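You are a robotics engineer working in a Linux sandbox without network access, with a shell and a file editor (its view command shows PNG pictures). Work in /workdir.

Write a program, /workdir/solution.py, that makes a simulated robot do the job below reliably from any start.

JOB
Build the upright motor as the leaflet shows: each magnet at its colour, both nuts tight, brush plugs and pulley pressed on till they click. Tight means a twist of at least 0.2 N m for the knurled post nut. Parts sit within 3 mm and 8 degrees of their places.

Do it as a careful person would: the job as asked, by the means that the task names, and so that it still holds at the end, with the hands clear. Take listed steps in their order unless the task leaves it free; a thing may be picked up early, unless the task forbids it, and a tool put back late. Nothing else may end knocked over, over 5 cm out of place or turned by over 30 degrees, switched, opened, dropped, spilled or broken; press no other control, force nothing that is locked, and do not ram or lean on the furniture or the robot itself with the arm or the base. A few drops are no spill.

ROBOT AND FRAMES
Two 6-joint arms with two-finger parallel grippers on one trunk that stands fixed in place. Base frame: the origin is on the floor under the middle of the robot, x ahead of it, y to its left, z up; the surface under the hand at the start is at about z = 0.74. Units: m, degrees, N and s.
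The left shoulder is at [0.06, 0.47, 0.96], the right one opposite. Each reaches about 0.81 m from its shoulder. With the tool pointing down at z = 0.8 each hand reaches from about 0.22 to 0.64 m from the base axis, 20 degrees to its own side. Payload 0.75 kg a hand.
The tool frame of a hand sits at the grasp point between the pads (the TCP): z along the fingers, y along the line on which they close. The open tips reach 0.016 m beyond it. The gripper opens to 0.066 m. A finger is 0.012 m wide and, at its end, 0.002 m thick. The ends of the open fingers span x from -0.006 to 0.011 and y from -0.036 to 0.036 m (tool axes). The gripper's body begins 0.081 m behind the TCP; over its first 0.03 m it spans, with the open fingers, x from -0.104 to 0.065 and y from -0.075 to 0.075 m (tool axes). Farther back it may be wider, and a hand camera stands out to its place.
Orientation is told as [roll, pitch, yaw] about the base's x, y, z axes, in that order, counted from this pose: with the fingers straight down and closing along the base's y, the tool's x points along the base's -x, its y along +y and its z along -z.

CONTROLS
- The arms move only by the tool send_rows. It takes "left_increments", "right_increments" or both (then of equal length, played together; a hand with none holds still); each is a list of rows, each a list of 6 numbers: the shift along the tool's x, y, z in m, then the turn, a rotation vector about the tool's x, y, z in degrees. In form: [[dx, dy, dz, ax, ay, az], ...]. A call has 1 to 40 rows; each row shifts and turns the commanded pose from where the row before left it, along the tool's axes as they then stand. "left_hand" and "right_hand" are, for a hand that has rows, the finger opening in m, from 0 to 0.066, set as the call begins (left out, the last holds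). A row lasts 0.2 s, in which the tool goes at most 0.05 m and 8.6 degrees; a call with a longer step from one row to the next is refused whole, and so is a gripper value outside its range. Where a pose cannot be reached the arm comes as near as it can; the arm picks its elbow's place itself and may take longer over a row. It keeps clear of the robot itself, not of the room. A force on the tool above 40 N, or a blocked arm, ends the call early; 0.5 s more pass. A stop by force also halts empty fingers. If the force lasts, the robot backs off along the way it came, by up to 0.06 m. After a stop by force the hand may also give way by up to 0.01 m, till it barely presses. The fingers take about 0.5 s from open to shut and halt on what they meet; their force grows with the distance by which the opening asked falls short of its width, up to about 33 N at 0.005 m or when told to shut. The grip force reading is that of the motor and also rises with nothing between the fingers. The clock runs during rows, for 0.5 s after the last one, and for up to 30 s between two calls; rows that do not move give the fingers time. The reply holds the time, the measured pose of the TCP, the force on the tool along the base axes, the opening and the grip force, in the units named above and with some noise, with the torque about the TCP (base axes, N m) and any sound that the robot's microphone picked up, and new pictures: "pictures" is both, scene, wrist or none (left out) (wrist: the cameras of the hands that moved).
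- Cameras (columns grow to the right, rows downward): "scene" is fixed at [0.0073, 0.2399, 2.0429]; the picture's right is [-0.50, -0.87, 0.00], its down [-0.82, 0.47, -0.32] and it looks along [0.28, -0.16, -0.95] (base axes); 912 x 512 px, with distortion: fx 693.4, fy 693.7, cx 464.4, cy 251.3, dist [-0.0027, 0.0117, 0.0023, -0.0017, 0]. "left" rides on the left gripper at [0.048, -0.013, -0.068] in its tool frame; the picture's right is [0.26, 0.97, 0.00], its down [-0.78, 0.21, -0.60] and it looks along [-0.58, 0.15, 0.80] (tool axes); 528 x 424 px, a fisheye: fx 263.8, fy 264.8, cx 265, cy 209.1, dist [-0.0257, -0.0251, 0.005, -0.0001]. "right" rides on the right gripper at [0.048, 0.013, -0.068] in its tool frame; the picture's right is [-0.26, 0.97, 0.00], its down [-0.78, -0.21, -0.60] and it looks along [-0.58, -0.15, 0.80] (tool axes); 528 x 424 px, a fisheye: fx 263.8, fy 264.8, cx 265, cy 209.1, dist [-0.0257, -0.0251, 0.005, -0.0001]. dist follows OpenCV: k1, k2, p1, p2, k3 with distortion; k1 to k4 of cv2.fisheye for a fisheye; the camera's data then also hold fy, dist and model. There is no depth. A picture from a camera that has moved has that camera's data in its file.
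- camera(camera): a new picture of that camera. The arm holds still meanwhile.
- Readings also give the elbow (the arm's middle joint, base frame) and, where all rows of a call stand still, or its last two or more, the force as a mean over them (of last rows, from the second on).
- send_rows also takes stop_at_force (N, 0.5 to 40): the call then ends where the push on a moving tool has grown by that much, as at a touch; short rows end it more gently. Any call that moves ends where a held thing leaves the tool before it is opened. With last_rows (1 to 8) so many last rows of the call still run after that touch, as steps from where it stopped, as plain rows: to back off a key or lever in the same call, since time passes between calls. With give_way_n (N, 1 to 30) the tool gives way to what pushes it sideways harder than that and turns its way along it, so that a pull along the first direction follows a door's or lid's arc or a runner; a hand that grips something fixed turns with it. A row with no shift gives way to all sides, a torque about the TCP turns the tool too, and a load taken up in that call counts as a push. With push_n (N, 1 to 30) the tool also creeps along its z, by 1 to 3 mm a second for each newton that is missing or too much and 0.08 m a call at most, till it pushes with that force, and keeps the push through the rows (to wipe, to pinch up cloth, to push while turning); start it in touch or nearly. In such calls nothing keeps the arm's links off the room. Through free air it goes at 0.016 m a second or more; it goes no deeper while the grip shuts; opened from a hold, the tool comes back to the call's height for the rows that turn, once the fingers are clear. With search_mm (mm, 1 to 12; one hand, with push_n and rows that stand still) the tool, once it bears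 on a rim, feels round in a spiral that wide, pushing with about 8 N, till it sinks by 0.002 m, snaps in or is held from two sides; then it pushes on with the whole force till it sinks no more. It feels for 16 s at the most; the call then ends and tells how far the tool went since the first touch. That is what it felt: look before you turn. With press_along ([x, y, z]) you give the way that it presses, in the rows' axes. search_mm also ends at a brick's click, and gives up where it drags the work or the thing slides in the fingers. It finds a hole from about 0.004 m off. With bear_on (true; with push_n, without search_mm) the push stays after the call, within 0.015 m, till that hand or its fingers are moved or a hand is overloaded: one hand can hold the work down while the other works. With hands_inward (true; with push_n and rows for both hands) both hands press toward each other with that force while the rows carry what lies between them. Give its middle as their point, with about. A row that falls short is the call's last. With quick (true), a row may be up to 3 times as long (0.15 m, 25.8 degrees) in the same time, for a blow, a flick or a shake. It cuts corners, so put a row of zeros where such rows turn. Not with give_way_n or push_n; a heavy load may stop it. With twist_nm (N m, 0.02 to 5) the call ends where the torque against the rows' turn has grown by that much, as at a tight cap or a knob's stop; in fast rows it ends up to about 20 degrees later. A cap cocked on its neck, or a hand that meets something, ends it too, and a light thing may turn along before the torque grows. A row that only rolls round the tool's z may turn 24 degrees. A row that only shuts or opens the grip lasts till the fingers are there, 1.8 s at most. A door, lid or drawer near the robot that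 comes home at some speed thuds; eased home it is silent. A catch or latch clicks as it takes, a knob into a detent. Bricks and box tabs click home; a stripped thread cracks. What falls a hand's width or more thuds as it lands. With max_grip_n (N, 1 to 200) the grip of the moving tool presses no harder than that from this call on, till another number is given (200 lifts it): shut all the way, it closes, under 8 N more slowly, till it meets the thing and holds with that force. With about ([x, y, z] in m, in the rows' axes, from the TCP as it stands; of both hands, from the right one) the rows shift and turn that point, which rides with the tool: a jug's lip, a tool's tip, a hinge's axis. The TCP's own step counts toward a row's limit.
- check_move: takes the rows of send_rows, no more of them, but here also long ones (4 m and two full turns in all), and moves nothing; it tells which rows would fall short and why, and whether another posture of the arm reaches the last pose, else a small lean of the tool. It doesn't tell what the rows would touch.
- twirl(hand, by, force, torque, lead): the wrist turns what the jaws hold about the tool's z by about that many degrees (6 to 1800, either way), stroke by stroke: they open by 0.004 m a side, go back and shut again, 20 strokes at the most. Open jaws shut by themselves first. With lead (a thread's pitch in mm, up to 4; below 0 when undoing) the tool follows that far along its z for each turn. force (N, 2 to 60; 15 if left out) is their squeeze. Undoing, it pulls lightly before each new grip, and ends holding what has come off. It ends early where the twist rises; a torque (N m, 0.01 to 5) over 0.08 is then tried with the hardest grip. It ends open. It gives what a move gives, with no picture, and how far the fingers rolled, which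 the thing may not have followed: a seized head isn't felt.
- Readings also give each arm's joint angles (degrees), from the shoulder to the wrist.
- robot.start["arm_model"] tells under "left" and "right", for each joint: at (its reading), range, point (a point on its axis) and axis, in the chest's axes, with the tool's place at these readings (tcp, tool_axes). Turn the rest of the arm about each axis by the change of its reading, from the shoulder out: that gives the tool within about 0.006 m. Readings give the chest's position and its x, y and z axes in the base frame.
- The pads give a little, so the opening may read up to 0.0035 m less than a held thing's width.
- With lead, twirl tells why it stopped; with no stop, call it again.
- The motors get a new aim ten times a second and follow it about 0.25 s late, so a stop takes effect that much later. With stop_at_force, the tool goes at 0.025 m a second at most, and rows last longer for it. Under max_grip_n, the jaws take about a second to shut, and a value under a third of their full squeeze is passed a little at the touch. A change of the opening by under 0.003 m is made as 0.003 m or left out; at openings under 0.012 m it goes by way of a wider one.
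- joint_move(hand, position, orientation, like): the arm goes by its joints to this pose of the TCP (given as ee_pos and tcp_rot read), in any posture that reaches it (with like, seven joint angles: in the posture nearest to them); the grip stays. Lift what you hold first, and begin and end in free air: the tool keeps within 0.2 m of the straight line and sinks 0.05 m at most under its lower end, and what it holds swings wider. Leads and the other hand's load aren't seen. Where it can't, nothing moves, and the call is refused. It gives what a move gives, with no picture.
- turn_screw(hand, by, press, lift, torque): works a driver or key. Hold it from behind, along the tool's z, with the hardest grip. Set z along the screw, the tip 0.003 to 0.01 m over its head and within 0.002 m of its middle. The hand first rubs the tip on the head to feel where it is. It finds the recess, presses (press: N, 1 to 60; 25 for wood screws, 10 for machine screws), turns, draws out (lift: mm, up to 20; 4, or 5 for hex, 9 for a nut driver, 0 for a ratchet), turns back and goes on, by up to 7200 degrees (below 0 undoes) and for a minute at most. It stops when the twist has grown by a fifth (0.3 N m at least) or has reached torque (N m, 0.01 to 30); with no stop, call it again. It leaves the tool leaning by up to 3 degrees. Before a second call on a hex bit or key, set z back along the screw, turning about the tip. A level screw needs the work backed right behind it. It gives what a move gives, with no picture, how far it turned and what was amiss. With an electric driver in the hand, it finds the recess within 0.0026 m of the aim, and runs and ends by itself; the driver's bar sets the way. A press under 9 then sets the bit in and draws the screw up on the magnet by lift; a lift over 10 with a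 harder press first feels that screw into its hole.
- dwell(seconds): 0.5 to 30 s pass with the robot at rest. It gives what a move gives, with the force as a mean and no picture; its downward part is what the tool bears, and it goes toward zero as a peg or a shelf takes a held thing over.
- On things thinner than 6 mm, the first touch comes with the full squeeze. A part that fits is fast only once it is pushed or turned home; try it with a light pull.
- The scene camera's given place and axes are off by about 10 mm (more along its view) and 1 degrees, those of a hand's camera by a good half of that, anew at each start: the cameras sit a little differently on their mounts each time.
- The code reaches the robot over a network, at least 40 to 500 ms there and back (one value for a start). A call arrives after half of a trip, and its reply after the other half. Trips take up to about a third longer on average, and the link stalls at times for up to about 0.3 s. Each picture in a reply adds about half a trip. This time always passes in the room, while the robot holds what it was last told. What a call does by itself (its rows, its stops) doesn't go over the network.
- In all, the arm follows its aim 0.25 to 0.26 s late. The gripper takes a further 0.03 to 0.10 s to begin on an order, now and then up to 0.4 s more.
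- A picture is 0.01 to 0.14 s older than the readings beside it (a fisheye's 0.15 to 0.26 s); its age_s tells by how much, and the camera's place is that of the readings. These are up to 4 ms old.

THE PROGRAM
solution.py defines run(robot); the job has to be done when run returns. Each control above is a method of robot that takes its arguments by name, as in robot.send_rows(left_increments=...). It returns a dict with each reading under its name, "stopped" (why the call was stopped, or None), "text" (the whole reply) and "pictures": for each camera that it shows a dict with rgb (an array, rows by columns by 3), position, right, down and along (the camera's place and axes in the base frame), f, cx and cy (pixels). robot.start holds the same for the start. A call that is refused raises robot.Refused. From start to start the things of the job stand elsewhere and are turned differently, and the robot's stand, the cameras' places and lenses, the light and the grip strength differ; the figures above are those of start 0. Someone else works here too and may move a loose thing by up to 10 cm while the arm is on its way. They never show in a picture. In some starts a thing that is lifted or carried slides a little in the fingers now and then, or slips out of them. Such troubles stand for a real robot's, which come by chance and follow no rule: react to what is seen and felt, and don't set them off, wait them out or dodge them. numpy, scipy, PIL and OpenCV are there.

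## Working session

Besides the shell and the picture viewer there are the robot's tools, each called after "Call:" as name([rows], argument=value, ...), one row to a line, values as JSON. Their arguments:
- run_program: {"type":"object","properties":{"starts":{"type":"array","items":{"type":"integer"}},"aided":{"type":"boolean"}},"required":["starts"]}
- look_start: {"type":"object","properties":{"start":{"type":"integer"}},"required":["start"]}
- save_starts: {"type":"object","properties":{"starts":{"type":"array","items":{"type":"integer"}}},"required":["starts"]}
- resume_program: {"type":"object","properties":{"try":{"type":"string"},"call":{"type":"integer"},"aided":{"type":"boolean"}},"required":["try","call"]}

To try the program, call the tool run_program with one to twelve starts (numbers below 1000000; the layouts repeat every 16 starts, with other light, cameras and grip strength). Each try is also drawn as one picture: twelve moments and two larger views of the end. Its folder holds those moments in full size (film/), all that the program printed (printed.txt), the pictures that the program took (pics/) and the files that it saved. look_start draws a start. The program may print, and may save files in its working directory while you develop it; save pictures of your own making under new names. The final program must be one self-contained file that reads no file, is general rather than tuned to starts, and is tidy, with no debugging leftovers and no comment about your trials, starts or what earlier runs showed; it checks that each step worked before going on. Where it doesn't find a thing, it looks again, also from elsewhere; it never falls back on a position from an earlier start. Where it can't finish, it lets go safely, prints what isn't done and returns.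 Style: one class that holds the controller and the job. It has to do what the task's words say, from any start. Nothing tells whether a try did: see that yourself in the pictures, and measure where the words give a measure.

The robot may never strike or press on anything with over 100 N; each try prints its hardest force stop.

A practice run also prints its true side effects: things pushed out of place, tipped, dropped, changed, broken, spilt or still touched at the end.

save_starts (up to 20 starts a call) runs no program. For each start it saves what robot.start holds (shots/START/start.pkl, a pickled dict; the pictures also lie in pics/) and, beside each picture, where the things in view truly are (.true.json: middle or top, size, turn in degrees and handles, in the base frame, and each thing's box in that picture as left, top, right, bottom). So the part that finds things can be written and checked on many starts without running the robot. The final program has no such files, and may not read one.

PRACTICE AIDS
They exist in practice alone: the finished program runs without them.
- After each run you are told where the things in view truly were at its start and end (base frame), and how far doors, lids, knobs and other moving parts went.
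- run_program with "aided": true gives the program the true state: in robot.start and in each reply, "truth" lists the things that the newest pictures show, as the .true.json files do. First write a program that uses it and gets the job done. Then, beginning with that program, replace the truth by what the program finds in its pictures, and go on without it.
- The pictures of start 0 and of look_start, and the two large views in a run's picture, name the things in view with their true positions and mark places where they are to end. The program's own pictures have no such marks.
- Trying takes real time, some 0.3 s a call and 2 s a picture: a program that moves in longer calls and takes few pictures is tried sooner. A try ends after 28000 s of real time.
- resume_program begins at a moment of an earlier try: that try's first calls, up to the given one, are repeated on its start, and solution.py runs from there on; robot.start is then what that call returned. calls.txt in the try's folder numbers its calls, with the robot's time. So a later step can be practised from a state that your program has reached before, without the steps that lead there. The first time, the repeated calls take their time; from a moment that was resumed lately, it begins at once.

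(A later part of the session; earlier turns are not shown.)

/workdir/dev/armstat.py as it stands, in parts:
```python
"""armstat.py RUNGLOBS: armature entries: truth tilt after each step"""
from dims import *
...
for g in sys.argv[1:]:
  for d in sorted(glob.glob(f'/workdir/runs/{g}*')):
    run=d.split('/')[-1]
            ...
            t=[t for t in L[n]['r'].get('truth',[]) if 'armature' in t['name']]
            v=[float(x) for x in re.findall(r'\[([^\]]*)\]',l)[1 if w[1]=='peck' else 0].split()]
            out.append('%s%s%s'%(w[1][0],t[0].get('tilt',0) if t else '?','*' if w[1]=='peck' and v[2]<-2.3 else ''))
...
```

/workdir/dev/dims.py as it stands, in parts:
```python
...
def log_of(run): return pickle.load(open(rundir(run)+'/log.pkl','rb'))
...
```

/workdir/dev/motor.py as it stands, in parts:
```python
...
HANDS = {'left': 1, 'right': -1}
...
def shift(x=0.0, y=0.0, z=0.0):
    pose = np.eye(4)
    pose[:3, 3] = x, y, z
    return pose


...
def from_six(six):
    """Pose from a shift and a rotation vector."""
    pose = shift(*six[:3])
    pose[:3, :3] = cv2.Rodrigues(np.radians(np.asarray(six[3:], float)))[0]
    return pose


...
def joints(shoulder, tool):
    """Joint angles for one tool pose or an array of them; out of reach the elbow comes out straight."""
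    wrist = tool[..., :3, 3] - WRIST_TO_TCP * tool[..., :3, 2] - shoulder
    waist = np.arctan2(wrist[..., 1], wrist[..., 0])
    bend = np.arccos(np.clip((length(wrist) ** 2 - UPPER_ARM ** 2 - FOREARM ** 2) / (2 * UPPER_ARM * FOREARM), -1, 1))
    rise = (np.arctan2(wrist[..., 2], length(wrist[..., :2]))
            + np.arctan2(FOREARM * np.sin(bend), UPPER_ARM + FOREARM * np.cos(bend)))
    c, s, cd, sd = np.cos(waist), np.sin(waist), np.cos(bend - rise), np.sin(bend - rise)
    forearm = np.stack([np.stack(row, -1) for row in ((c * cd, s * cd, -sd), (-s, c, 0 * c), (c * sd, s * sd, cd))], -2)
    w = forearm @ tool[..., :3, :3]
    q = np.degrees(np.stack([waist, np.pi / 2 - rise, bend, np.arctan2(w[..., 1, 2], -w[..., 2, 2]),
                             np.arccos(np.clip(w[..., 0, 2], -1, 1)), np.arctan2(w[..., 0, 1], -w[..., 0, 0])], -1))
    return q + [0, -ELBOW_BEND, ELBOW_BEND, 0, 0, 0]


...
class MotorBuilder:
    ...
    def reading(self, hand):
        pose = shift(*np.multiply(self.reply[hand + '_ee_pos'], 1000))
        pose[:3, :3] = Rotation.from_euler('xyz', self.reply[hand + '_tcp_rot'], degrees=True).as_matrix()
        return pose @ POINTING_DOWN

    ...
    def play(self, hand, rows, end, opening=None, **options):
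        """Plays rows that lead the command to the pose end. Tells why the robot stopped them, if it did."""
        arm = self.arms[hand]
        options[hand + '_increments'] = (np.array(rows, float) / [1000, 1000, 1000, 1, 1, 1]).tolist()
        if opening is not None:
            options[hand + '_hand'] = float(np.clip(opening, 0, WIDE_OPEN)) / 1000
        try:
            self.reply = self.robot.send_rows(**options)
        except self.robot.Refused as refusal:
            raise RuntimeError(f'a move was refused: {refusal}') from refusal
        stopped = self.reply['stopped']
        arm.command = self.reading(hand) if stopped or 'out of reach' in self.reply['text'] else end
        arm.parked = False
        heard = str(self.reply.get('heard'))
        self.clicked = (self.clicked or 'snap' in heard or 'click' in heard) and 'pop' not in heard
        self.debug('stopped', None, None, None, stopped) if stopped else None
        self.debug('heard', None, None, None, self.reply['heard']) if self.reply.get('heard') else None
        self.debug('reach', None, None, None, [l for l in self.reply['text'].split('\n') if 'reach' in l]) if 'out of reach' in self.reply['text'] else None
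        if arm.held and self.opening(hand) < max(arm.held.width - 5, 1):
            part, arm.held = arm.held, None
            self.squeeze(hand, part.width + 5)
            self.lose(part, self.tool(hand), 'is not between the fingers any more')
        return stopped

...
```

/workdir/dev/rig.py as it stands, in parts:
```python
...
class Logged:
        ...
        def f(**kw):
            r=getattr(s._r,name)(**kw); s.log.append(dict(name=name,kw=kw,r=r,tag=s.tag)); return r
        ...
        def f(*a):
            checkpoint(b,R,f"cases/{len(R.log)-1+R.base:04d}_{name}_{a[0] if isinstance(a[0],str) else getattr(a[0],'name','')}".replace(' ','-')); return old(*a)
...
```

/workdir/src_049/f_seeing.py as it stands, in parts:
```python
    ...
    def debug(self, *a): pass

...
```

```bash
cd /workdir && for r in 216 220 223; do W=100 dev/g 049_start$r 0 135 'slide \d*[0-9]|slide [0-9]' | grep -v held | head -8; echo; done; grep -h "lower 2[56]" runs/04[589]_*/debug.txt | sed 's/  */ /g; s/\[ /[/g' | awk '{print $4,$5,$6}' | tr '\n' ' ' | cut -c1-1200; cat dev/upto.py
```

```text
124 slide 38.67 [-0.42 -0.55 -1.67] [-0.7, -1.5, 2.0]
125 slide 35.53 [-0.54 -1.46 -2.27] [-1.3, -2.6, 1.0]
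126 slide 32.39 [0.37 0.56 -0.8] [-0.2, 1.2, 2.9]
127 slide 29.25 [0.43 -0.58 -1.07] [0.3, 0.3, 1.8]
128 slide 26.11 [-0.07 -1.72 -2.56] [-2.7, -4.2, 1.2]
129 slide 22.97 [0.67 -0.55 -1.33] [-0.5, -1.7, 2.5]
130 slide 19.83 [0.55 -1.02 -1.79] [-2.2, -2.4, 2.7]
131 slide 16.68 [0.97 1.58 1.29] [0.3, 0.9, 6.7]

117 slide 38.92 [-0.01 -1.28 -1.39] [0.0, -0.7, 1.7]
118 slide 35.76 [0.31 -0.38 -2.03] [-0.3, 0.4, 1.5]
119 slide 32.59 [0.18 -1.79 -2.7] [-2.5, -2.4, 1.0]
120 slide 29.43 [0.44 -0.65 -2.45] [-3.3, -2.7, 0.5]
121 slide 26.27 [0.33 -0.95 -1.28] [-1.3, -1.8, 3.0]
122 slide 23.1 [0.61 -0.96 -1.86] [-1.4, -1.6, 3.7]
123 slide 19.94 [0.78 -1.67 -1.49] [0.0, -1.7, 2.8]
124 slide 16.78 [0.87 1.3 1.18] [1.3, 0.9, 6.8]

90 slide 38.09 [-1.06 -0.02 -0.39] [1.4, -1.0, 2.1]
91 slide 35.09 [-2.85 1.23 -5.01] [-5.6, 6.1, 0.2]
92 slide 32.09 [1.36 -1.75 -2.33] [0.9, -1.8, 0.9]
93 slide 29.08 [-0.04 -0.82 -2.] [-1.2, 1.3, 1.1]
94 slide 26.08 [0.35 -2.05 -0.79] [0.9, 0.0, 1.4]
95 slide 23.08 [0.47 -2.92 1.84] [-1.9, 0.7, 4.5]
96 slide 20.08 [0.59 -3.75 4.85] [2.1, -4.5, 8.4]
97 slide 17.07 [0.76 -3.1 8.12] [0.9, -2.9, 9.5]

[-1.46 0.1 -0.55] [-0.3 -0.04 0.6 [-0.55 -0.25 -1.63] [0.37 0.41 0.74] [-0.87 0.32 -1.04] [-0.04 -0.34 0.01] [-0.65 -1.08 -1. [-0.22 0.25 -0.88] [-0.66 -1.42 -0.29] [0.24 -0.11 1.6 [-0.18 0.77 0.27] [-0.32 -0.58 -1.15] [-0.73 0.82 -1.47] [0.65 0.72 0.14] [-0.01 1.85 0.52] [-0.28 -0.84 -0.67] [0.75 -0.44 1.24] [-0.36 0.09 -0.69] [-0.38 0.33 -0.52] [-0.01 -0.88 -0.95] [0.96 -0.16 0.23] [-0.1 0.2 -0.41] [-0.62 -1.22 -2.24] [-0.41 -0.3 -0.36] [0.49 0.48 0.24] [-0.85 -0.05 -0.28] [-0.35 -0.2 -1.22] [0.72 0.09 1.03] [0.12 0.59 1.68] [-1.89 2.04 -2.16] [0.34 -1.47 0.17] [0.11 -0.65 -0.68] [-1.91 -0.41 -1.17] [0.2 -0.95 -0.59] [1.42 1.69 9.88] [0.92 0.35 1.22] [-0.74 -0.7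 -1.6 
import sys, traceback
sys.path.insert(0, '/workdir/dev')
from rig import Logged, instrument
import motor
LAST='blue magnet'

def run(robot):
    R = Logged(robot)
    try:
        b = motor.MotorBuilder(R)
        instrument(b, R)
        for name,*_ in motor.STEPS:
            ok=b.install(b.parts[name]); b.debug('DONE', None, None, None, name) if ok else None
            if not ok or name==LAST: break
        print('time', R.log[-1]['r']['time_s'], 'calls', len(R.log))
    except Exception:
        traceback.print_exc(file=sys.stdout)
    finally:
        R.save()grep: warning: stray \ before d
grep: warning: stray \ before d
grep: warning: stray \ before d
```

```bash
cd /workdir && cat > dev/bristat.py <<'EOF'
from dims import *
import glob,re
for g in sys.argv[1:]:
  for d in sorted(glob.glob(f'/workdir/runs/{g}*')):
    run=d.split('/')[-1]
    try: L=log_of(run); T=open(d+'/debug.txt').read().split('\n')
    except Exception as e: continue
    on=False; out=[]
    for l in T:
        w=l.split()
        if len(w)<2: continue
        if w[1]=='DONE' and w[2]=='collar': on=True
        if w[1]=='DONE' and w[2]=='bridge': break
        if not on: continue
        n=int(w[0])
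        if w[1]=='route': out=[o for o in out if o=='!']+['lean%.0f'%float(w[-2])]
        if w[1] in('dry','peck','lower'):
            t=[t for t in L[n]['r'].get('truth',[]) if 'bridge' in t['name']]
            v=[float(x) for x in re.findall(r'\[([^\]]*)\]',l)[1 if w[1]=='peck' else 0].split()]
            out.append('%s%s%s'%(w[1][0],t[0].get('tilt',0) if t else '?','*' if w[1]=='peck' and v[2]<-2.3 else '(%.0f)'%v[2] if w[1]=='lower' else ''))
        if w[1]=='foot' and out and out[-1]!='|': out.append('|')
        if w[1]=='MISHAP': out.append('!')
    print(run.replace('_start',':'),' '.join(out))
EOF
./py dev/bristat.py 043 045 048 049 2>&1 | cut -c1-240
```

```text
043:130 lean0 | d0 p0* l0(-1) d0 p0* l0(-2) d0 p0* l0(3) |
043:135 lean25 | d1 p1* l1(-1) d1 p1* l1(-1) d1 p1* l2(4) |
043:137 
043:140 lean25 | d1 p1* l1(1) d1 p1 p0* l0(-2) d0 p0* l0(5) |
043:141 lean10 | d1 p1* l1(-0) d1 p2 p1* l1(-2) d1 p1* l1(4) |
043:142 lean25 | d1 p1 p1* l0(5) d0 p1 p0 p0 p1 p1 | d1 p1* l1(-4) d1 p2 p1 p1 p1 p1 p1 | d0 p1* l0(-5) d0 p1* l0(-1) d1 p1 p1 p1* l0(4) |
045:150 lean10 | d0 p1* l1(1) d1 p1* l1(-1) d1 p1* l1(3) |
045:152 lean20 | d1 p1* l1(-1) d1 p1* l0(-2) d1 p1* l1(3) |
045:154 lean10 | d0 p1* l1(-1) d1 p1* l1(-0) d1 p1* l1(3) |
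045:155 lean5 | d0 p0* l0(-1) d0 p1 p1 p1 p1 p1 | d2 p3 p3* l3(0) d3 p3* l3(-0) d3 p3* l3(4) |
045:156 lean25 | d1 p2 p0* l0(-1) d0 p0* l0(-1) d0 p0 p0 p0 p0* l0(6) |
045:157 lean10 | d0 p1 p0* l0(-1) d0 p1 p0 p0 p0 p0 | d2 p3 p3 p3 p3 | d3 p3 p3* l3(-0) d3 p4 p3* l3(-1) d3 p3* l3(4) |
045:159 lean10 | d1 p1* l1(-1) d1 p1* l1(-1) d1 p1* l1(4) |
045:173 ! lean10 | d1 p0* l0(-1) d0 p1 p0* l0(-1) d0 p0* l0(4) |
048:208 lean5 | d0 p0* l0(-0) d0 p0* l0(-1) d0 p1* l1(2) |
048:209 lean30 | d1 p2 p1 p1 | d3 p3 p3 p3 p3 | d3 p3 p3* l3(-1) d3 p4 p3* l2(-2) d2 p2 p3* l3(5) |
048:210 lean0 | d1 p1* l1(1) d0 p1 p0* l0(-1) d0 p0* l0(3) |
048:211 lean15 | d0 p0* l0(-1) d0 p1 p0 p1 p0 p0 | d0 p0* l0(1) d0 p1 p1 p1 p1 p1 p1 | d1 p1* l1(-1) d1 p1* l1(-3) d1 p1* l1(3) |
048:212 ! lean0 | d0 p1 p1 p1 | d2 p2* l2(-1) d2 p3* l3(-2) d3 p3* l3(4) |
048:213 lean10 | d1 p1* l1(1) d1 p1 p1 p1 p1 p1 | d3 p3 p3* l3(3) d3 p4 p3 p3 p3 p3 p3 | d5 p5* l5(0) d5 p5* l5(-2) d5 p6* l6(4) |
048:214 lean10 | d1 p1* l0(-1) d0 p1* l1(0) d1 p1* l1(2) |
048:215 lean25 | d1 p2 p1* l1(5) d1 p1* l1(-1) d1 p1* l1(3) |
049:216 lean20 | d1 p1* l1(0) d1 p2 p1 p1* l1(-2) d1 p1* l1(4) |
049:217 lean0 | d1 p1* l1(0) d1 p1* l1(-2) d1 p1* l0(3) |
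049:218 lean10 | d1 p1* l1(-0) d1 p2 p1* l1(-1) d1 p1* l1(4) |
049:219 lean5 | d0 p0* l0(-0) d0 p0* l0(-1) d0 p0* l0(4) |
049:220 lean25 | d1 p1* l1(0) d1 p2 p0* l0(-1) d0 p0 p0 p0 p0 p0 | d2 p2* l2(1) d2 p2* l2(-1) d2 d2 p2 p2* l2(4) |
049:221 ! lean10 | d1 p1* l1(0) d1 p2 p1 p1 p1 p1 | d2 p2* l2(-0) d2 p3 p2 p2 p2 p2 p1* l1(-2) d1 p2 p3* l2(4) |
049:222 lean25 | d1 p1* l1(0) d1 p1* l1(-0) d1 p1 p1* l1(3) |
049:223 lean10 | d1 p1* l1(-2) d1 p1* l1(-3) d1 p1* l1(3) |
```

```bash
cd /workdir && cat > dev/struck.py <<'EOF'
"""struck.py RUNGLOBS: loosened fits: estimated turn, truth tilt before and at the next dry"""
from dims import *
import glob,re
names=['ring','red','blue','armature','collar','bridge','nut','nut','plug','plug','pulley','end']
for g in sys.argv[1:]:
  for d in sorted(glob.glob(f'/workdir/runs/{g}*')):
    run=d.split('/')[-1]
    try: L=log_of(run); T=open(d+'/debug.txt').read().split('\n')
    except Exception as e: continue
    k=0; pend=None; last=None
    def tl(n):
        t=[t for t in L[n]['r'].get('truth',[]) if names[k] in t['name'] and 'panel' not in t['name'] and 'mailer' not in t['name'] and 'centre' in t]
        t=sorted(t,key=lambda t:-t['centre'][2]); return t[0].get('tilt',0) if t else '?'
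    for l in T:
        w=l.split()
        if len(w)<2: continue
        if w[1]=='DONE': k+=1; pend=None
        n=int(w[0])
        if w[1]=='peck': last=tl(n)
        if w[1]=='held' and w[-1]=='True' and k!=3:
            v=[float(x) for x in re.findall(r'\[([^\]]*)\]',l)[0].split()]
            pend=(pend or [])+['%.1f(%s)'%(v[4],w[3])]
        if w[1]=='dry' and pend:
            print(run.replace('_start',':'),names[k],'truth',last,'fits',*pend,'then',tl(n)); pend=None
EOF
./py dev/struck.py 042 043 045 048 049 2>&1 | sort -k2,2 -s | cut -c1-140
```

```text
042:113 blue truth 13 fits -1.4(0.80) then 11
042:118 blue truth 13 fits 0.2(0.61) then 13
045:154 blue truth 13 fits 0.8(0.67) then 13
045:154 blue truth 13 fits -13.8(0.78) 3.2(0.80) -3.2(0.72) 0.2(0.79) -0.4(0.63) then 13
042:121 bridge truth 0 fits 0.3(0.90) 0.1(0.85) then 1
042:121 bridge truth 1 fits -0.2(0.91) 0.1(0.85) then 1
042:121 bridge truth 2 fits -0.5(0.85) 0.1(0.89) then 1
042:121 bridge truth 2 fits 0.2(0.85) then 1
042:121 bridge truth 4 fits -0.1(0.86) 0.1(0.87) then 2
042:121 bridge truth 3 fits 0.1(0.86) 0.0(0.87) 0.1(0.87) then 2
042:121 bridge truth 3 fits 0.1(0.86) -0.0(0.86) then 2
043:140 bridge truth 0 fits -0.1(0.90) then 1
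043:142 bridge truth 1 fits -0.0(0.92) -0.0(0.93) then 1
043:142 bridge truth 1 fits -0.0(0.91) 0.0(0.91) then 0
045:155 bridge truth 1 fits 0.2(0.90) 0.0(0.93) then 2
045:156 bridge truth 0 fits 3.3(0.61) -2.0(0.91) then 1
045:157 bridge truth 0 fits -0.2(0.87) 0.2(0.83) then 2
045:157 bridge truth 3 fits -0.1(0.84) 0.2(0.84) then 3
048:209 bridge truth 1 fits -0.1(0.89) 0.1(0.87) then 3
048:209 bridge truth 3 fits -0.0(0.87) -0.0(0.87) then 3
048:211 bridge truth 0 fits -0.0(0.87) 0.1(0.89) then 0
048:211 bridge truth 1 fits -0.1(0.89) 0.0(0.91) then 1
048:212 bridge truth 1 fits 0.3(0.91) -0.7(0.89) then 2
048:213 bridge truth 1 fits 0.2(0.89) 0.1(0.88) -0.3(0.77) then 3
048:213 bridge truth 3 fits 0.5(0.85) 0.0(0.85) -0.1(0.86) then 5
049:220 bridge truth 3 fits -0.6(0.90) then 1
049:220 bridge truth 0 fits 0.8(0.88) -0.0(0.90) then 2
049:221 bridge truth 1 fits -0.5(0.93) 0.0(0.93) then 2
043:142 collar truth 3 fits 2.5(0.67) 2.4(0.70) -2.9(0.73) then 2
045:152 collar truth 5 fits 3.0(0.73) then 0
045:152 collar truth 1 fits -1.8(0.72) 1.3(0.68) 0.0(0.66) then 1
045:152 collar truth 1 fits -0.1(0.67) -0.0(0.72) then 2
049:216 collar truth 5 fits 5.9(0.71) then 6
049:217 collar truth 5 fits 2.8(0.69) then 0
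049:220 collar truth 2 fits 2.9(0.76) then 3
043:140 nut truth 0 fits -3.6(0.73) then 0
048:209 nut truth 0 fits 2.1(0.72) -2.0(0.72) then 1
043:130 plug truth 8 fits 6.9(0.91) 0.2(0.84) then 1
043:135 plug truth 7 fits 5.0(0.92) 0.8(0.91) then 3
043:140 plug truth 1 fits -1.8(0.69) -2.1(0.63) then 0
043:141 plug truth 0 fits -1.5(0.54) then 0
045:152 plug truth 3 fits -2.1(0.75) then 1
045:154 plug truth 0 fits -8.6(0.64) -1.4(0.69) -2.1(0.68) then 0
045:156 plug truth 0 fits -3.6(0.62) then 1
045:173 plug truth 0 fits -4.4(0.87) then 1
045:173 plug truth 1 fits -1.6(0.62) then 1
045:173 plug truth 1 fits -1.0(0.85) -0.7(0.86) then 1
045:173 plug truth 0 fits 0.3(0.90) 0.1(0.89) then 1
045:173 plug truth 1 fits -1.5(0.88) 0.5(0.87) then 1
045:173 plug truth 1 fits -0.5(0.91) then 1
048:211 plug truth 1 fits 3.0(0.48) -2.6(0.67) then 0
049:221 plug truth 0 fits -9.0(0.59) then 1
049:221 plug truth 1 fits -7.7(0.85) 0.6(0.87) then 2
049:221 plug truth 2 fits -4.9(0.89) then 1
049:223 plug truth 0 fits -4.4(0.80) then 5
042:113 red truth 1 fits -0.2(0.86) then 12
043:140 red truth 1 fits 0.6(0.73) then 13
045:152 red truth 4 fits 3.0(0.72) then 13
045:156 red truth 0 fits -0.2(0.62) then 13
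045:157 red truth 13 fits 5.9(0.73) 0.2(0.79) then 13
048:209 red truth 14 fits -0.9(0.79) 0.8(0.85) then 12
049:223 red truth 10 fits -8.9(0.81) -0.0(0.78) then 13
042:113 ring truth None fits -1.0(0.84) then 0
042:114 ring truth None fits -0.9(0.64) then 1
042:123 ring truth None fits -1.2(0.80) then 0
043:130 ring truth None fits -0.9(0.67) then 1
043:130 ring truth 3 fits 3.8(0.79) -0.0(0.84) then 0
043:141 ring truth None fits -1.1(0.70) then 1
043:141 ring truth 0 fits -0.2(0.87) 0.1(0.89) then 0
043:142 ring truth None fits -1.0(0.82) then 0
045:157 ring truth None fits -0.9(0.63) then 1
045:159 ring truth None fits -1.6(0.80) then 0
045:173 ring truth None fits -0.9(0.70) then 0
048:209 ring truth None fits -1.0(0.81) then 0
048:210 ring truth None fits -0.8(0.73) then 1
048:211 ring truth None fits -2.1(0.86) then 0
049:219 ring truth None fits -0.9(0.81) then 1
049:221 ring truth None fits -0.9(0.75) then 0
049:222 ring truth None fits -1.2(0.80) then 0
049:223 ring truth None fits -1.2(0.77) then 0
```

```bash
cd /workdir && for r in 048_start213 048_start209; do a=$(grep "DONE collar" runs/$r/debug.txt | awk '{print $1}'); z=$(grep "DONE bridge" runs/$r/debug.txt | awk '{print $1}'); W=140 dev/g $r $a $z 'held|host|peck|lower|unsett' | sed 's/loose.*slide/slide/' | cut -c1-105 | awk '!/peck/ || (c++%2==0)'; echo; done
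```

```text
221 held sup 0.88 n 198 [0.06 -0.01 0. 0.14 0.03 0.18] slide -0.0 False
228 held sup 0.88 n 200 [0.09 0. 0. 0.06 0.01 -0.06] slide -0.0 False
228 host sup 0.00 n 0 armature [0.12 0.04 0.05 -0.2 0.03 0.]
231 held sup 0.88 n 200 [0.05 -0.01 0. 0.11 0.01 -0.08] slide -0.0 False
231 host sup 0.00 n 0 armature [0.12 0.04 0.05 -0.2 0.03 0.]
234 peck 112.49 [0. 0.] [-0.28 -0.98 -6.69] [0.6, -1.6, 1.9] 27.3
235 lower 102.49 [-0.25 -0.29 1.12] [0.8, -1.2, 1.8]
238 peck 99.49 [0. 0.] [1.7 -1.06 0.65] [1.4, -0.6, 7.1] 27.3
240 peck 99.49 [0. -0.6] [0.95 -1.79 0.62] [2.2, -0.8, 9.0] 27.3
246 held sup 0.89 n 202 [-0.11 -0.1 0. 1.03 0.22 -0.9] slide 0.0 True
246 host sup 0.00 n 0 armature [0.12 0.04 0.05 -0.2 0.03 0.]
250 held sup 0.88 n 204 [-0.02 -0.1 0. 0.92 0.06 -0.76] slide 0.0 True
250 host sup 0.00 n 0 armature [0.12 0.04 0.05 -0.2 0.03 0.]
252 held sup 0.77 n 250 [-0.14 -0.17 0. 1.29 -0.32 -1.13] slide 0.0 True
252 host sup 1.00 n 11 armature [-0. 0.01 -0.01 -0.17 0.07 0.]
254 peck 112.5 [0. -0.3] [0.64 -0.76 0.02] [0.7, 0.4, 1.8] 27.3
256 lower 102.5 [0.26 -0.45 3.14] [-0.6, -0.3, 1.9]
258 peck 99.5 [0. 0.] [2.89 -2.92 1.16] [2.8, -3.0, 8.6] 27.3
260 peck 99.5 [0. 0.9] [0.34 -0.78 0.95] [3.0, -3.2, 7.3] 27.3
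262 peck 99.5 [0.3 1.2] [0.27 0.54 0.89] [2.8, -2.3, 8.6] 27.3
269 held sup 0.85 n 248 [0.07 0.04 0. 0.17 0.53 -0.12] slide 0.0 True
269 host sup 0.76 n 38 armature [-0.02 -0.02 0.02 0.34 0.01 0.]
274 unsettled [-0.62 1.04 -1.45 -0.3 0.57 -0.23]
275 held sup 0.85 n 248 [-0.06 -0.01 0. 0. 0.03 -0.01] slide 0.0 True
275 host sup 0.69 n 44 armature [0.02 -0.03 0.03 0.56 0.19 -0.]
278 held sup 0.86 n 248 [0.04 0. 0. 0.03 -0.06 -0.03] slide 0.0 True
278 host sup 0.74 n 43 armature [0.02 -0.04 0.03 0.71 0.12 0.]
280 peck 112.51 [0. -0.3] [0.75 0.44 -3.17] [-0.1, -0.3, 2.1] 27.3
281 lower 102.51 [0.04 -0.43 0.15] [0.8, -0.2, 2.0]
284 lower 95.01 [-0.42 0.06 -2.13] [1.1, -1.5, 1.3]
286 peck 92.01 [0. 0.] [-0.42 -0.08 -3.42] [0.9, -0.7, 1.9] 27.3
287 lower 72.01 [0.19 -0.33 3.71] [1.6, -1.4, 9.6]

267 held sup 0.89 n 206 [-1.24 0.15 -0. -0.24 -0.03 0.45] slide 0.0 False
271 held sup 0.86 n 208 [-0.01 -0.02 0. -0.24 -0.03 0.56] slide -0.0 False
271 host sup 0.82 n 9 armature [-0.04 0.01 -0.01 -0.02 -0.68 -0.]
274 held sup 0.86 n 208 [0. 0.02 0. -0.2 -0.03 0.27] slide -0.0 False
274 host sup 0.61 n 6 armature [-0. 0. 0. -0.08 -0.05 -0.]
279 unsettled [2.54 -0.82 0.86 -0.3 -0.26 0.33]
280 held sup 0.86 n 208 [0.01 0.02 0. -0.13 -0.02 0.22] slide -0.0 False
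280 host sup 0.81 n 9 armature [0.01 -0.01 -0. 0.26 -0.01 -0.]
282 peck 112.49 [0. -0.3] [0.79 0.38 -1.09] [2.6, 1.3, 2.1] 27.4
284 peck 112.49 [-0.3 -1.5] [-0.4 -0.73 0.05] [1.0, 0.6, 1.3] 27.4
289 held sup 0.89 n 242 [-0.07 0.03 0. -0.64 -0.09 0.98] slide -0.0 True
289 host sup 0.98 n 5 armature [0.03 -0.02 -0. 0.42 0.8 -0.]
291 held sup 0.87 n 242 [0. 0.01 0. -0.03 0.06 0.12] slide -0.0 True
291 host sup 0.98 n 17 armature [0.02 -0.01 0.01 0.03 0.15 -0.]
294 peck 112.47 [0. -0.6] [-0.44 -0.3 2.81] [1.0, 1.5, 2.7] 27.4
296 peck 112.47 [0.3 -2.1] [0.54 -1.6 2.58] [1.1, 1.6, 1.6] 27.4
300 held sup 0.87 n 242 [-0. 0. 0. 0.04 -0.03 -0.13] slide -0.0 True
300 host sup 0.86 n 16 armature [0.02 -0.02 0.01 0.29 0.18 0.]
303 held sup 0.87 n 242 [-0. 0.01 0. -0.03 -0.03 0.] slide -0.0 True
303 host sup 0.76 n 33 armature [0.06 -0.02 0.01 0.45 0.13 0.]
307 peck 112.47 [-0.3 -1.5] [0.5 -1.26 -3.25] [1.2, 1.4, 2.5] 27.4
308 lower 102.47 [0.51 -1.06 -0.79] [-1.0, -2.0, 2.5]
311 peck 99.47 [0. 0.] [-1.22 -0.97 -4.88] [0.6, 1.5, 2.6] 27.4
312 lower 94.97 [-1.02 -0.62 -2.17] [-1.2, -1.7, 0.7]
315 peck 91.97 [-0.3 -0.9] [-0.7 -0.28 -5.61] [1.2, 0.7, 2.4] 27.4
316 lower 71.97 [-0.16 -0.16 4.56] [-1.6, -3.7, 8.5]
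```

```bash
cd /workdir && cat > dev/briyaw.py <<'EOF'
"""bridge: estimated vs true orientation in the tool at each first 'dry' """
from dims import *
import glob,re,motor as m
for g in sys.argv[1:]:
  for d in sorted(glob.glob(f'/workdir/runs/{g}*')):
    run=d.split('/')[-1]
    try: L=log_of(run); T=open(d+'/debug.txt').read().split('\n')
    except Exception as e: continue
    on=False; out=[]; s=np.zeros(6); last=None; g0=None
    for l in T:
        w=l.split()
        if len(w)<2: continue
        if w[1]=='DONE' and w[2]=='collar': on=True
        if w[1]=='DONE' and w[2]=='bridge': break
        if not on: continue
        n=int(w[0]); V=lambda i: np.array([float(x) for x in re.findall(r'\[([^\]]*)\]',l)[i].split()])
        if w[1]=='route': out=['lean%2.0f'%float(w[-2])]; s=np.zeros(6)
        if w[1]=='at': g0=V(0)[3:]; out.append('grasp %5.1f %5.1f'%(g0[0],g0[2]))
        if w[1]=='held': s+=V(0)
        if w[1]=='dry' and last in('host','foot'):
            t=[t for t in L[n]['r'].get('truth',[]) if 'bridge' in t['name']]
            if t: out.append('| sum %4.1f %4.1f true yaw %2d tilt %d'%(s[3],s[5],(t[0]['yaw']+180)%180-90,t[0].get('tilt',0)))
        last=w[1]
    print(run.replace('_start',':'),' '.join(out))
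EOF
./py dev/briyaw.py 043 045 048 049 2>&1 | cut -c1-200; grep -n "def fit\b" -A42 src/c_vision.py | head -80
```

```text
043:130 lean 0 grasp  -0.2   0.2 | sum  0.3 -0.2 true yaw  0 tilt 0
043:135 lean25 grasp  -0.2  -0.1 | sum  0.4 -1.0 true yaw  0 tilt 1
043:137 
043:140 lean25 grasp   0.1   0.1 | sum -0.1  0.7 true yaw  0 tilt 1
043:141 lean10 grasp  -0.2  -0.2 | sum  0.4 -0.7 true yaw  0 tilt 1
043:142 lean25 grasp   0.1   0.2 | sum  0.9 -0.3 true yaw  0 tilt 1 | sum  1.1 -0.5 true yaw  0 tilt 1 | sum  1.1 -0.5 true yaw  0 tilt 0
045:150 lean10 grasp  -0.1  -0.2 | sum  0.4 -0.5 true yaw  0 tilt 0
045:152 lean20 grasp  -0.2   0.1 | sum  0.4 -0.5 true yaw  0 tilt 1
045:154 lean10 grasp  -0.1   0.2 | sum -0.3  0.0 true yaw  0 tilt 0
045:155 lean 5 grasp   0.0  -0.4 | sum  0.4 -0.3 true yaw  0 tilt 0 | sum  1.6 -1.3 true yaw  0 tilt 2
045:156 lean25 grasp  -0.2  -0.1 | sum -0.4  0.4 true yaw  0 tilt 1
045:157 lean10 grasp   0.1   0.1 | sum  0.4 -0.5 true yaw  0 tilt 0 | sum  2.2 -2.0 true yaw  0 tilt 2 | sum  2.2 -1.9 true yaw  0 tilt 3
045:159 lean10 grasp  -0.1  -0.1 | sum  0.4 -0.4 true yaw  0 tilt 1
045:173 lean10 grasp   0.1  -0.1 | sum  0.5 -0.5 true yaw  0 tilt 1
048:208 lean 5 grasp  -0.5   0.3 | sum  0.2  0.3 true yaw  0 tilt 0
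048:209 lean30 grasp   0.6   0.1 | sum -0.8  1.5 true yaw  0 tilt 1 | sum -1.5  2.6 true yaw  0 tilt 3 | sum -1.5  2.5 true yaw  0 tilt 3
048:210 lean 0 grasp   0.0  -0.1 | sum  0.1 -0.2 true yaw  0 tilt 1
048:211 lean15 grasp  -0.3   0.0 | sum  0.4 -0.3 true yaw  0 tilt 0 | sum  0.6 -0.5 true yaw  0 tilt 0 | sum  0.6 -0.5 true yaw  0 tilt 1
048:212 lean 0 grasp  -0.3  -0.1 | sum  0.3 -0.1 true yaw  0 tilt 0 | sum  1.9 -0.7 true yaw  0 tilt 2
048:213 lean10 grasp  -0.3  -0.1 | sum  0.3  0.0 true yaw  0 tilt 1 | sum  3.6 -2.8 true yaw  0 tilt 3 | sum  3.8 -2.9 true yaw  0 tilt 5
048:214 lean10 grasp  -0.0   0.2 | sum  0.2 -0.2 true yaw  0 tilt 1
048:215 lean25 grasp  -0.2   0.1 | sum  0.8 -1.1 true yaw  0 tilt 1
049:216 lean20 grasp   0.2   0.1 | sum  0.3 -0.4 true yaw  0 tilt 1
049:217 lean 0 grasp  -0.0  -0.0 | sum  0.4  0.0 true yaw  0 tilt 1
049:218 lean10 grasp   0.1  -0.2 | sum  0.3 -0.3 true yaw  0 tilt 1
049:219 lean 5 grasp  -0.2   0.1 | sum  0.6 -0.3 true yaw  0 tilt 0
049:220 lean25 grasp  -0.2   0.2 | sum -0.8  0.9 true yaw  0 tilt 1 | sum -1.2  1.8 true yaw  1 tilt 2
049:221 lean10 grasp  -0.2   0.1 | sum  0.8 -0.8 true yaw  0 tilt 1 | sum  1.5 -1.3 true yaw  0 tilt 2
049:222 lean25 grasp   0.1   0.6 | sum  0.7 -0.3 true yaw  0 tilt 1
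049:223 lean10 grasp  -0.1   0.0 | sum  0.6 -0.6 true yaw  0 tilt 1
112:def fit(views, body, pose, spread, others=(), frame=None, prior=None, reaches=(4, 3, 2, 2)):
113-    """Fits a body's edges to the pictures. Spread is how far it may lie from the prior, along and about the frame.
114-
115-    The result tells the pose, the share of the edges that were found there, and the weight of those in sight.
116-    """
117-    prior = pose if prior is None else prior
118-    frame = prior if frame is None else frame
119-    back, stiffness = invert(frame), 1 / np.square(spread, dtype=float)
120-    state = to_six(back @ pose @ invert(prior) @ frame)
121-    result = Record(pose=pose, support=0.0, seen=0.0)
122-    for reach in reaches:
123-        rows = [np.zeros((0, 9))]
124-        for view in views:
125-            points, pixels, normals, weights = visible_edges(view, body, result.pose, others)
126-            if len(points):
127-                gain = np.stack([((project(view, points + 0.05 * axis) - pixels) * normals).sum(1) / 0.05
128-                                 for axis in frame[:3, :3].T], 1)
129-                rows.append(np.c_[gain, np.radians(np.cross(apply(back, points) - state[:3], gain)),
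130-                                  np.transpose(nearest_edges(view, pixels, normals, reach, body[0].vivid)), weights])
131-        rows = np.vstack(rows)
132-        if len(rows) < 6:
133-            return Record(pose=result.pose, support=0.0, seen=0.0)
134-        gain, (distance, strength, weights) = rows[:, :6], rows[:, 6:].T
135-        step = np.zeros(6)
136-        for scale in reach / np.arange(1, 5):
137-            trust = weights * np.minimum(strength, 16) / 16 / (1 + ((distance - gain @ step) / scale) ** 2)
138-            step = np.linalg.solve(gain.T @ (gain * trust[:, None]) + np.diag(stiffness),
139-                                   gain.T @ (trust * distance) - stiffness * state)
140-        state = to_six(shift(*(state[:3] + step[:3])) @ from_six([0, 0, 0, *step[3:]]) @ from_six([0, 0, 0, *state[3:]]))
141-        matched = (strength > 4) * np.exp(-((distance - gain @ step) / 1.1) ** 4)
142-        result = Record(pose=frame @ from_six(state) @ back @ prior, support=weights @ matched / weights.sum(),
143-                        seen=weights.sum())
144-    return result
145-
146-
147-def best_fit(views, body, poses, spread, others=(), **options):
148-    return max((fit(views, body, pose, spread, others, **options) for pose in poses),
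149-               key=lambda found: found.support * found.seen / (found.seen + 10))
150-
151-
152-def table_map(view, corner, size, cell, height):
153-    """The picture laid onto a level plane: log colours by cell, and which cells are in sight."""
154-    x, y = np.meshgrid(*(corner[i] + cell * np.arange(size[i]) for i in (0, 1)), indexing='ij')
```

```bash
cd /workdir && for r in 049_start221 045_start173 048_start212 045_start156 049_start220; do a=$(grep "DONE collar" runs/$r/debug.txt | awk '{print $1}'); z=$(grep "DONE bridge" runs/$r/debug.txt | awk '{print $1}'); W=120 dev/g $r $a $z 'held|route|set down|MISH' | sed 's/loose.*slide/slide/' | cut -c1-105 | awk '{print} /route.*\(.*\(.*\]/ && gsub(/\(/,"(")==2 {exit}'; echo; done
```

```text
223 route bridge [('l', 3.8), ('l', 2.0), ('l', 0.1), ('l', 0.4)] 10.0 10.0 28
235 MISHAP the bridge was not gripped well
244 route bridge [('l', 6.1), ('l', 2.4), ('l', 0.1), ('l', 0.4)] 17.96 17.96 28
256 held sup 0.92 n 196 [-0.59 0.37 0. -0.06 0. -0.06] slide 0.0 False
259 held sup 0.92 n 195 [0.1 0.08 -0. 0.03 -0. 0.12] slide 0.0 False
261 set down [-0.08 0.35 -0.64 0.03 -0.3 -0.01]
263 route bridge [('l', 0.1), ('l', 0.4)] 10.0 10.01 28

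194 route bridge [('l', 3.9), ('l', 2.0), ('l', 0.1), ('l', 0.4)] 10.0 10.0 28
206 held sup 0.78 n 254 [-0.32 -0.77 0. 0.37 -0.01 0.8] slide -0.0 False
209 held sup 0.82 n 254 [0.43 0.21 -0. 0.19 -0.01 0.11] slide -0.0 False
211 stopped  1 (left hand): the held thing left the tool
212 MISHAP the bridge is not between the fingers any more
221 route bridge [('l', 0.1), ('l', 0.4)] 10.0 10.01 28

186 route bridge [('l', 2.4), ('l', 0.8)] 20.0 19.97 28

221 route bridge [('r', 11.8), ('r', 8.6), ('r', 2.1), ('r', 1.2)] 40.51 40.51 28
234 held sup 0.43 n 157 [-0.88 -0.04 0. -0.3 -0.01 -0.69] slide 0.0 False
234 held sup 0.61 n 149 [-0.64 -0.15 -0. -2.56 3.32 -1.1] slide 0.0 True
237 held sup 0.57 n 145 [0.63 -0.17 0. 0.01 -0.01 0.64] slide -0.0 False
237 held sup 0.91 n 145 [0.61 -0.3 0. -2.36 -1.98 2.45] slide -0.0 True
240 set down [0.63 0.16 -1.3 -0.02 -0.21 0.09]
242 route bridge [('r', 2.8), ('r', 1.2)] 25.0 24.99 28

250 route bridge [('r', 12.4), ('r', 6.9), ('r', 2.1), ('r', 1.2)] 35.2 35.2 28
263 held sup 0.63 n 153 [-3.9 -0.01 0. -0.24 -0.02 0.44] slide 0.0 False
263 held sup 0.90 n 158 [-3.25 -0.03 -1.91 -2.52 -0.6 4.31] slide 4.11 True
266 held sup 0.88 n 158 [-0.02 0.03 0. -0.07 0.02 0.33] slide 0.0 False
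269 set down [1.31 0.65 0.85 0.1 -0.18 -0.28]
271 route bridge [('r', 2.8), ('r', 1.2)] 25.0 24.96 28
```

```bash
cd /workdir && cat > dev/slack.py <<'EOF'
"""offline: joint lag (aim - reading) by direction of last joint motion"""
from dims import *
import motor as m, glob
from scipy.spatial.transform import Rotation
def rd(r,h):
    p=m.shift(*np.multiply(r[h+'_ee_pos'],1000)); p[:3,:3]=Rotation.from_euler('xyz',r[h+'_tcp_rot'],degrees=True).as_matrix(); return p@m.POINTING_DOWN
for run in sys.argv[1:]:
    L=log_of(run); r0=L[0]['r']
    sh={h:np.array([60,s*470,960.]) for h,s in m.HANDS.items()}
    cmd={h:rd(r0,h) for h in m.HANDS}; S={h:[] for h in m.HANDS}
    for e in L[1:]:
        a=e.get('a') or e.get('args') or e.get('kw'); r=e['r']
        for h in m.HANDS:
            rows=a.get(h+'_increments')
            if not rows: continue
            path=[cmd[h]]
            for row in rows: path.append(path[-1]@m.from_six(np.array(row)*[1e3,1e3,1e3,1,1,1]))
            cmd[h]=path[-1]
            if r['stopped'] or 'out of reach' in r['text']: cmd[h]=rd(r,h); continue
            q=m.joints(sh[h],np.array(path)); 
            # last monotone travel
            tr=np.zeros(6)
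            for j in range(6):
                d=np.diff(q[:,j]); d=d[np.abs(d)>0.02]
                k=len(d)
                while k>0 and np.sign(d[k-1])==np.sign(d[-1]): k-=1
                tr[j]=d[k:].sum() if len(d) else 0
            if np.linalg.norm(cmd[h][:2,3]-sh[h][:2])>400 and cmd[h][2,3]<900: S[h].append(np.r_[tr,q[-1]-m.joints(sh[h],rd(r,h))])
    for h in m.HANDS:
        A=np.array(S[h]); out=[]
        for j in (0,1,2,4):
            p=A[A[:,j]>2.2,6+j]; n=A[A[:,j]<-2.2,6+j]
            out.append('q%d +%.2f(%.2f,%d) -%.2f(%.2f,%d)'%(j,np.median(p),np.subtract(*np.percentile(p,[75,25])),len(p),np.median(n),np.subtract(*np.percentile(n,[75,25])),len(n)))
        print(run,h[0],*out)
EOF
grep -n "self.log.append" dev/rig.py | cut -c1-200; ./py dev/slack.py 049_start216 049_start218 049_start222 049_start223 048_start208 048_start215 2>&1 | tail -14
```

```text
049_start216 l q0 +0.30(0.06,5) --0.30(0.23,11) q1 +0.43(0.58,37) --1.08(0.63,14) q2 +0.50(0.36,21) --0.55(0.27,7) q4 +-0.01(0.33,13) --0.28(0.32,47)
049_start216 r q0 +0.26(0.22,8) --0.15(0.13,8) q1 +0.51(0.48,34) --1.45(0.44,15) q2 +0.35(0.37,29) --0.58(0.33,8) q4 +0.13(0.31,17) --0.15(0.38,90)
049_start218 l q0 +0.22(0.04,5) --0.14(0.12,8) q1 +0.46(0.45,40) --1.21(0.59,18) q2 +0.82(0.53,18) --0.24(0.78,10) q4 +-0.23(0.33,14) --0.58(0.34,62)
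049_start218 r q0 +0.34(0.13,14) --0.36(0.10,13) q1 +0.48(0.45,55) --1.00(0.53,19) q2 +0.48(0.45,24) --0.26(0.64,18) q4 +-0.12(0.43,25) --0.50(0.60,69)
049_start222 l q0 +0.24(0.11,8) --0.20(0.12,12) q1 +0.45(0.26,25) --1.05(0.22,8) q2 +0.66(0.44,19) --0.44(0.18,7) q4 +0.06(0.28,11) --0.30(0.43,35)
049_start222 r q0 +0.37(0.11,16) --0.23(0.22,12) q1 +0.55(0.52,78) --1.03(0.68,26) q2 +-0.36(2.16,43) --1.10(1.05,14) q4 +0.15(0.60,30) --0.01(0.66,135)
049_start223 l q0 +0.28(0.34,12) --0.04(0.33,12) q1 +0.32(1.47,57) --1.29(1.31,26) q2 +1.83(1.58,45) -0.98(2.42,17) q4 +-0.31(1.25,32) --0.87(1.02,111)
049_start223 r q0 +0.34(0.17,11) --0.16(0.12,7) q1 +0.80(0.47,71) --0.90(0.34,15) q2 +0.62(2.23,37) --1.21(2.63,28) q4 +0.64(1.33,22) --0.21(1.23,86)
048_start208 l q0 +0.34(0.08,6) --0.10(0.11,11) q1 +0.52(0.59,36) --1.13(0.44,17) q2 +0.62(0.38,18) --0.38(0.46,11) q4 +-0.18(0.39,20) --0.54(0.47,72)
048_start208 r q0 +0.09(0.44,10) --0.30(0.26,3) q1 +0.11(0.48,41) --1.33(0.62,10) q2 +1.45(0.92,30) --0.27(0.94,8) q4 +-0.30(0.44,10) --0.89(0.73,77)
048_start215 l q0 +0.29(0.07,3) --0.31(0.01,5) q1 +0.62(0.27,13) --0.98(0.26,4) q2 +1.20(0.67,14) --0.53(0.64,2) q4 +-0.23(0.22,4) --0.58(0.48,20)
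048_start215 r q0 +0.36(0.09,14) --0.30(0.13,15) q1 +0.25(0.37,84) --1.38(0.79,35) q2 +0.59(0.59,36) --0.35(0.55,15) q4 +-0.05(0.42,38) --0.27(0.56,158)
```

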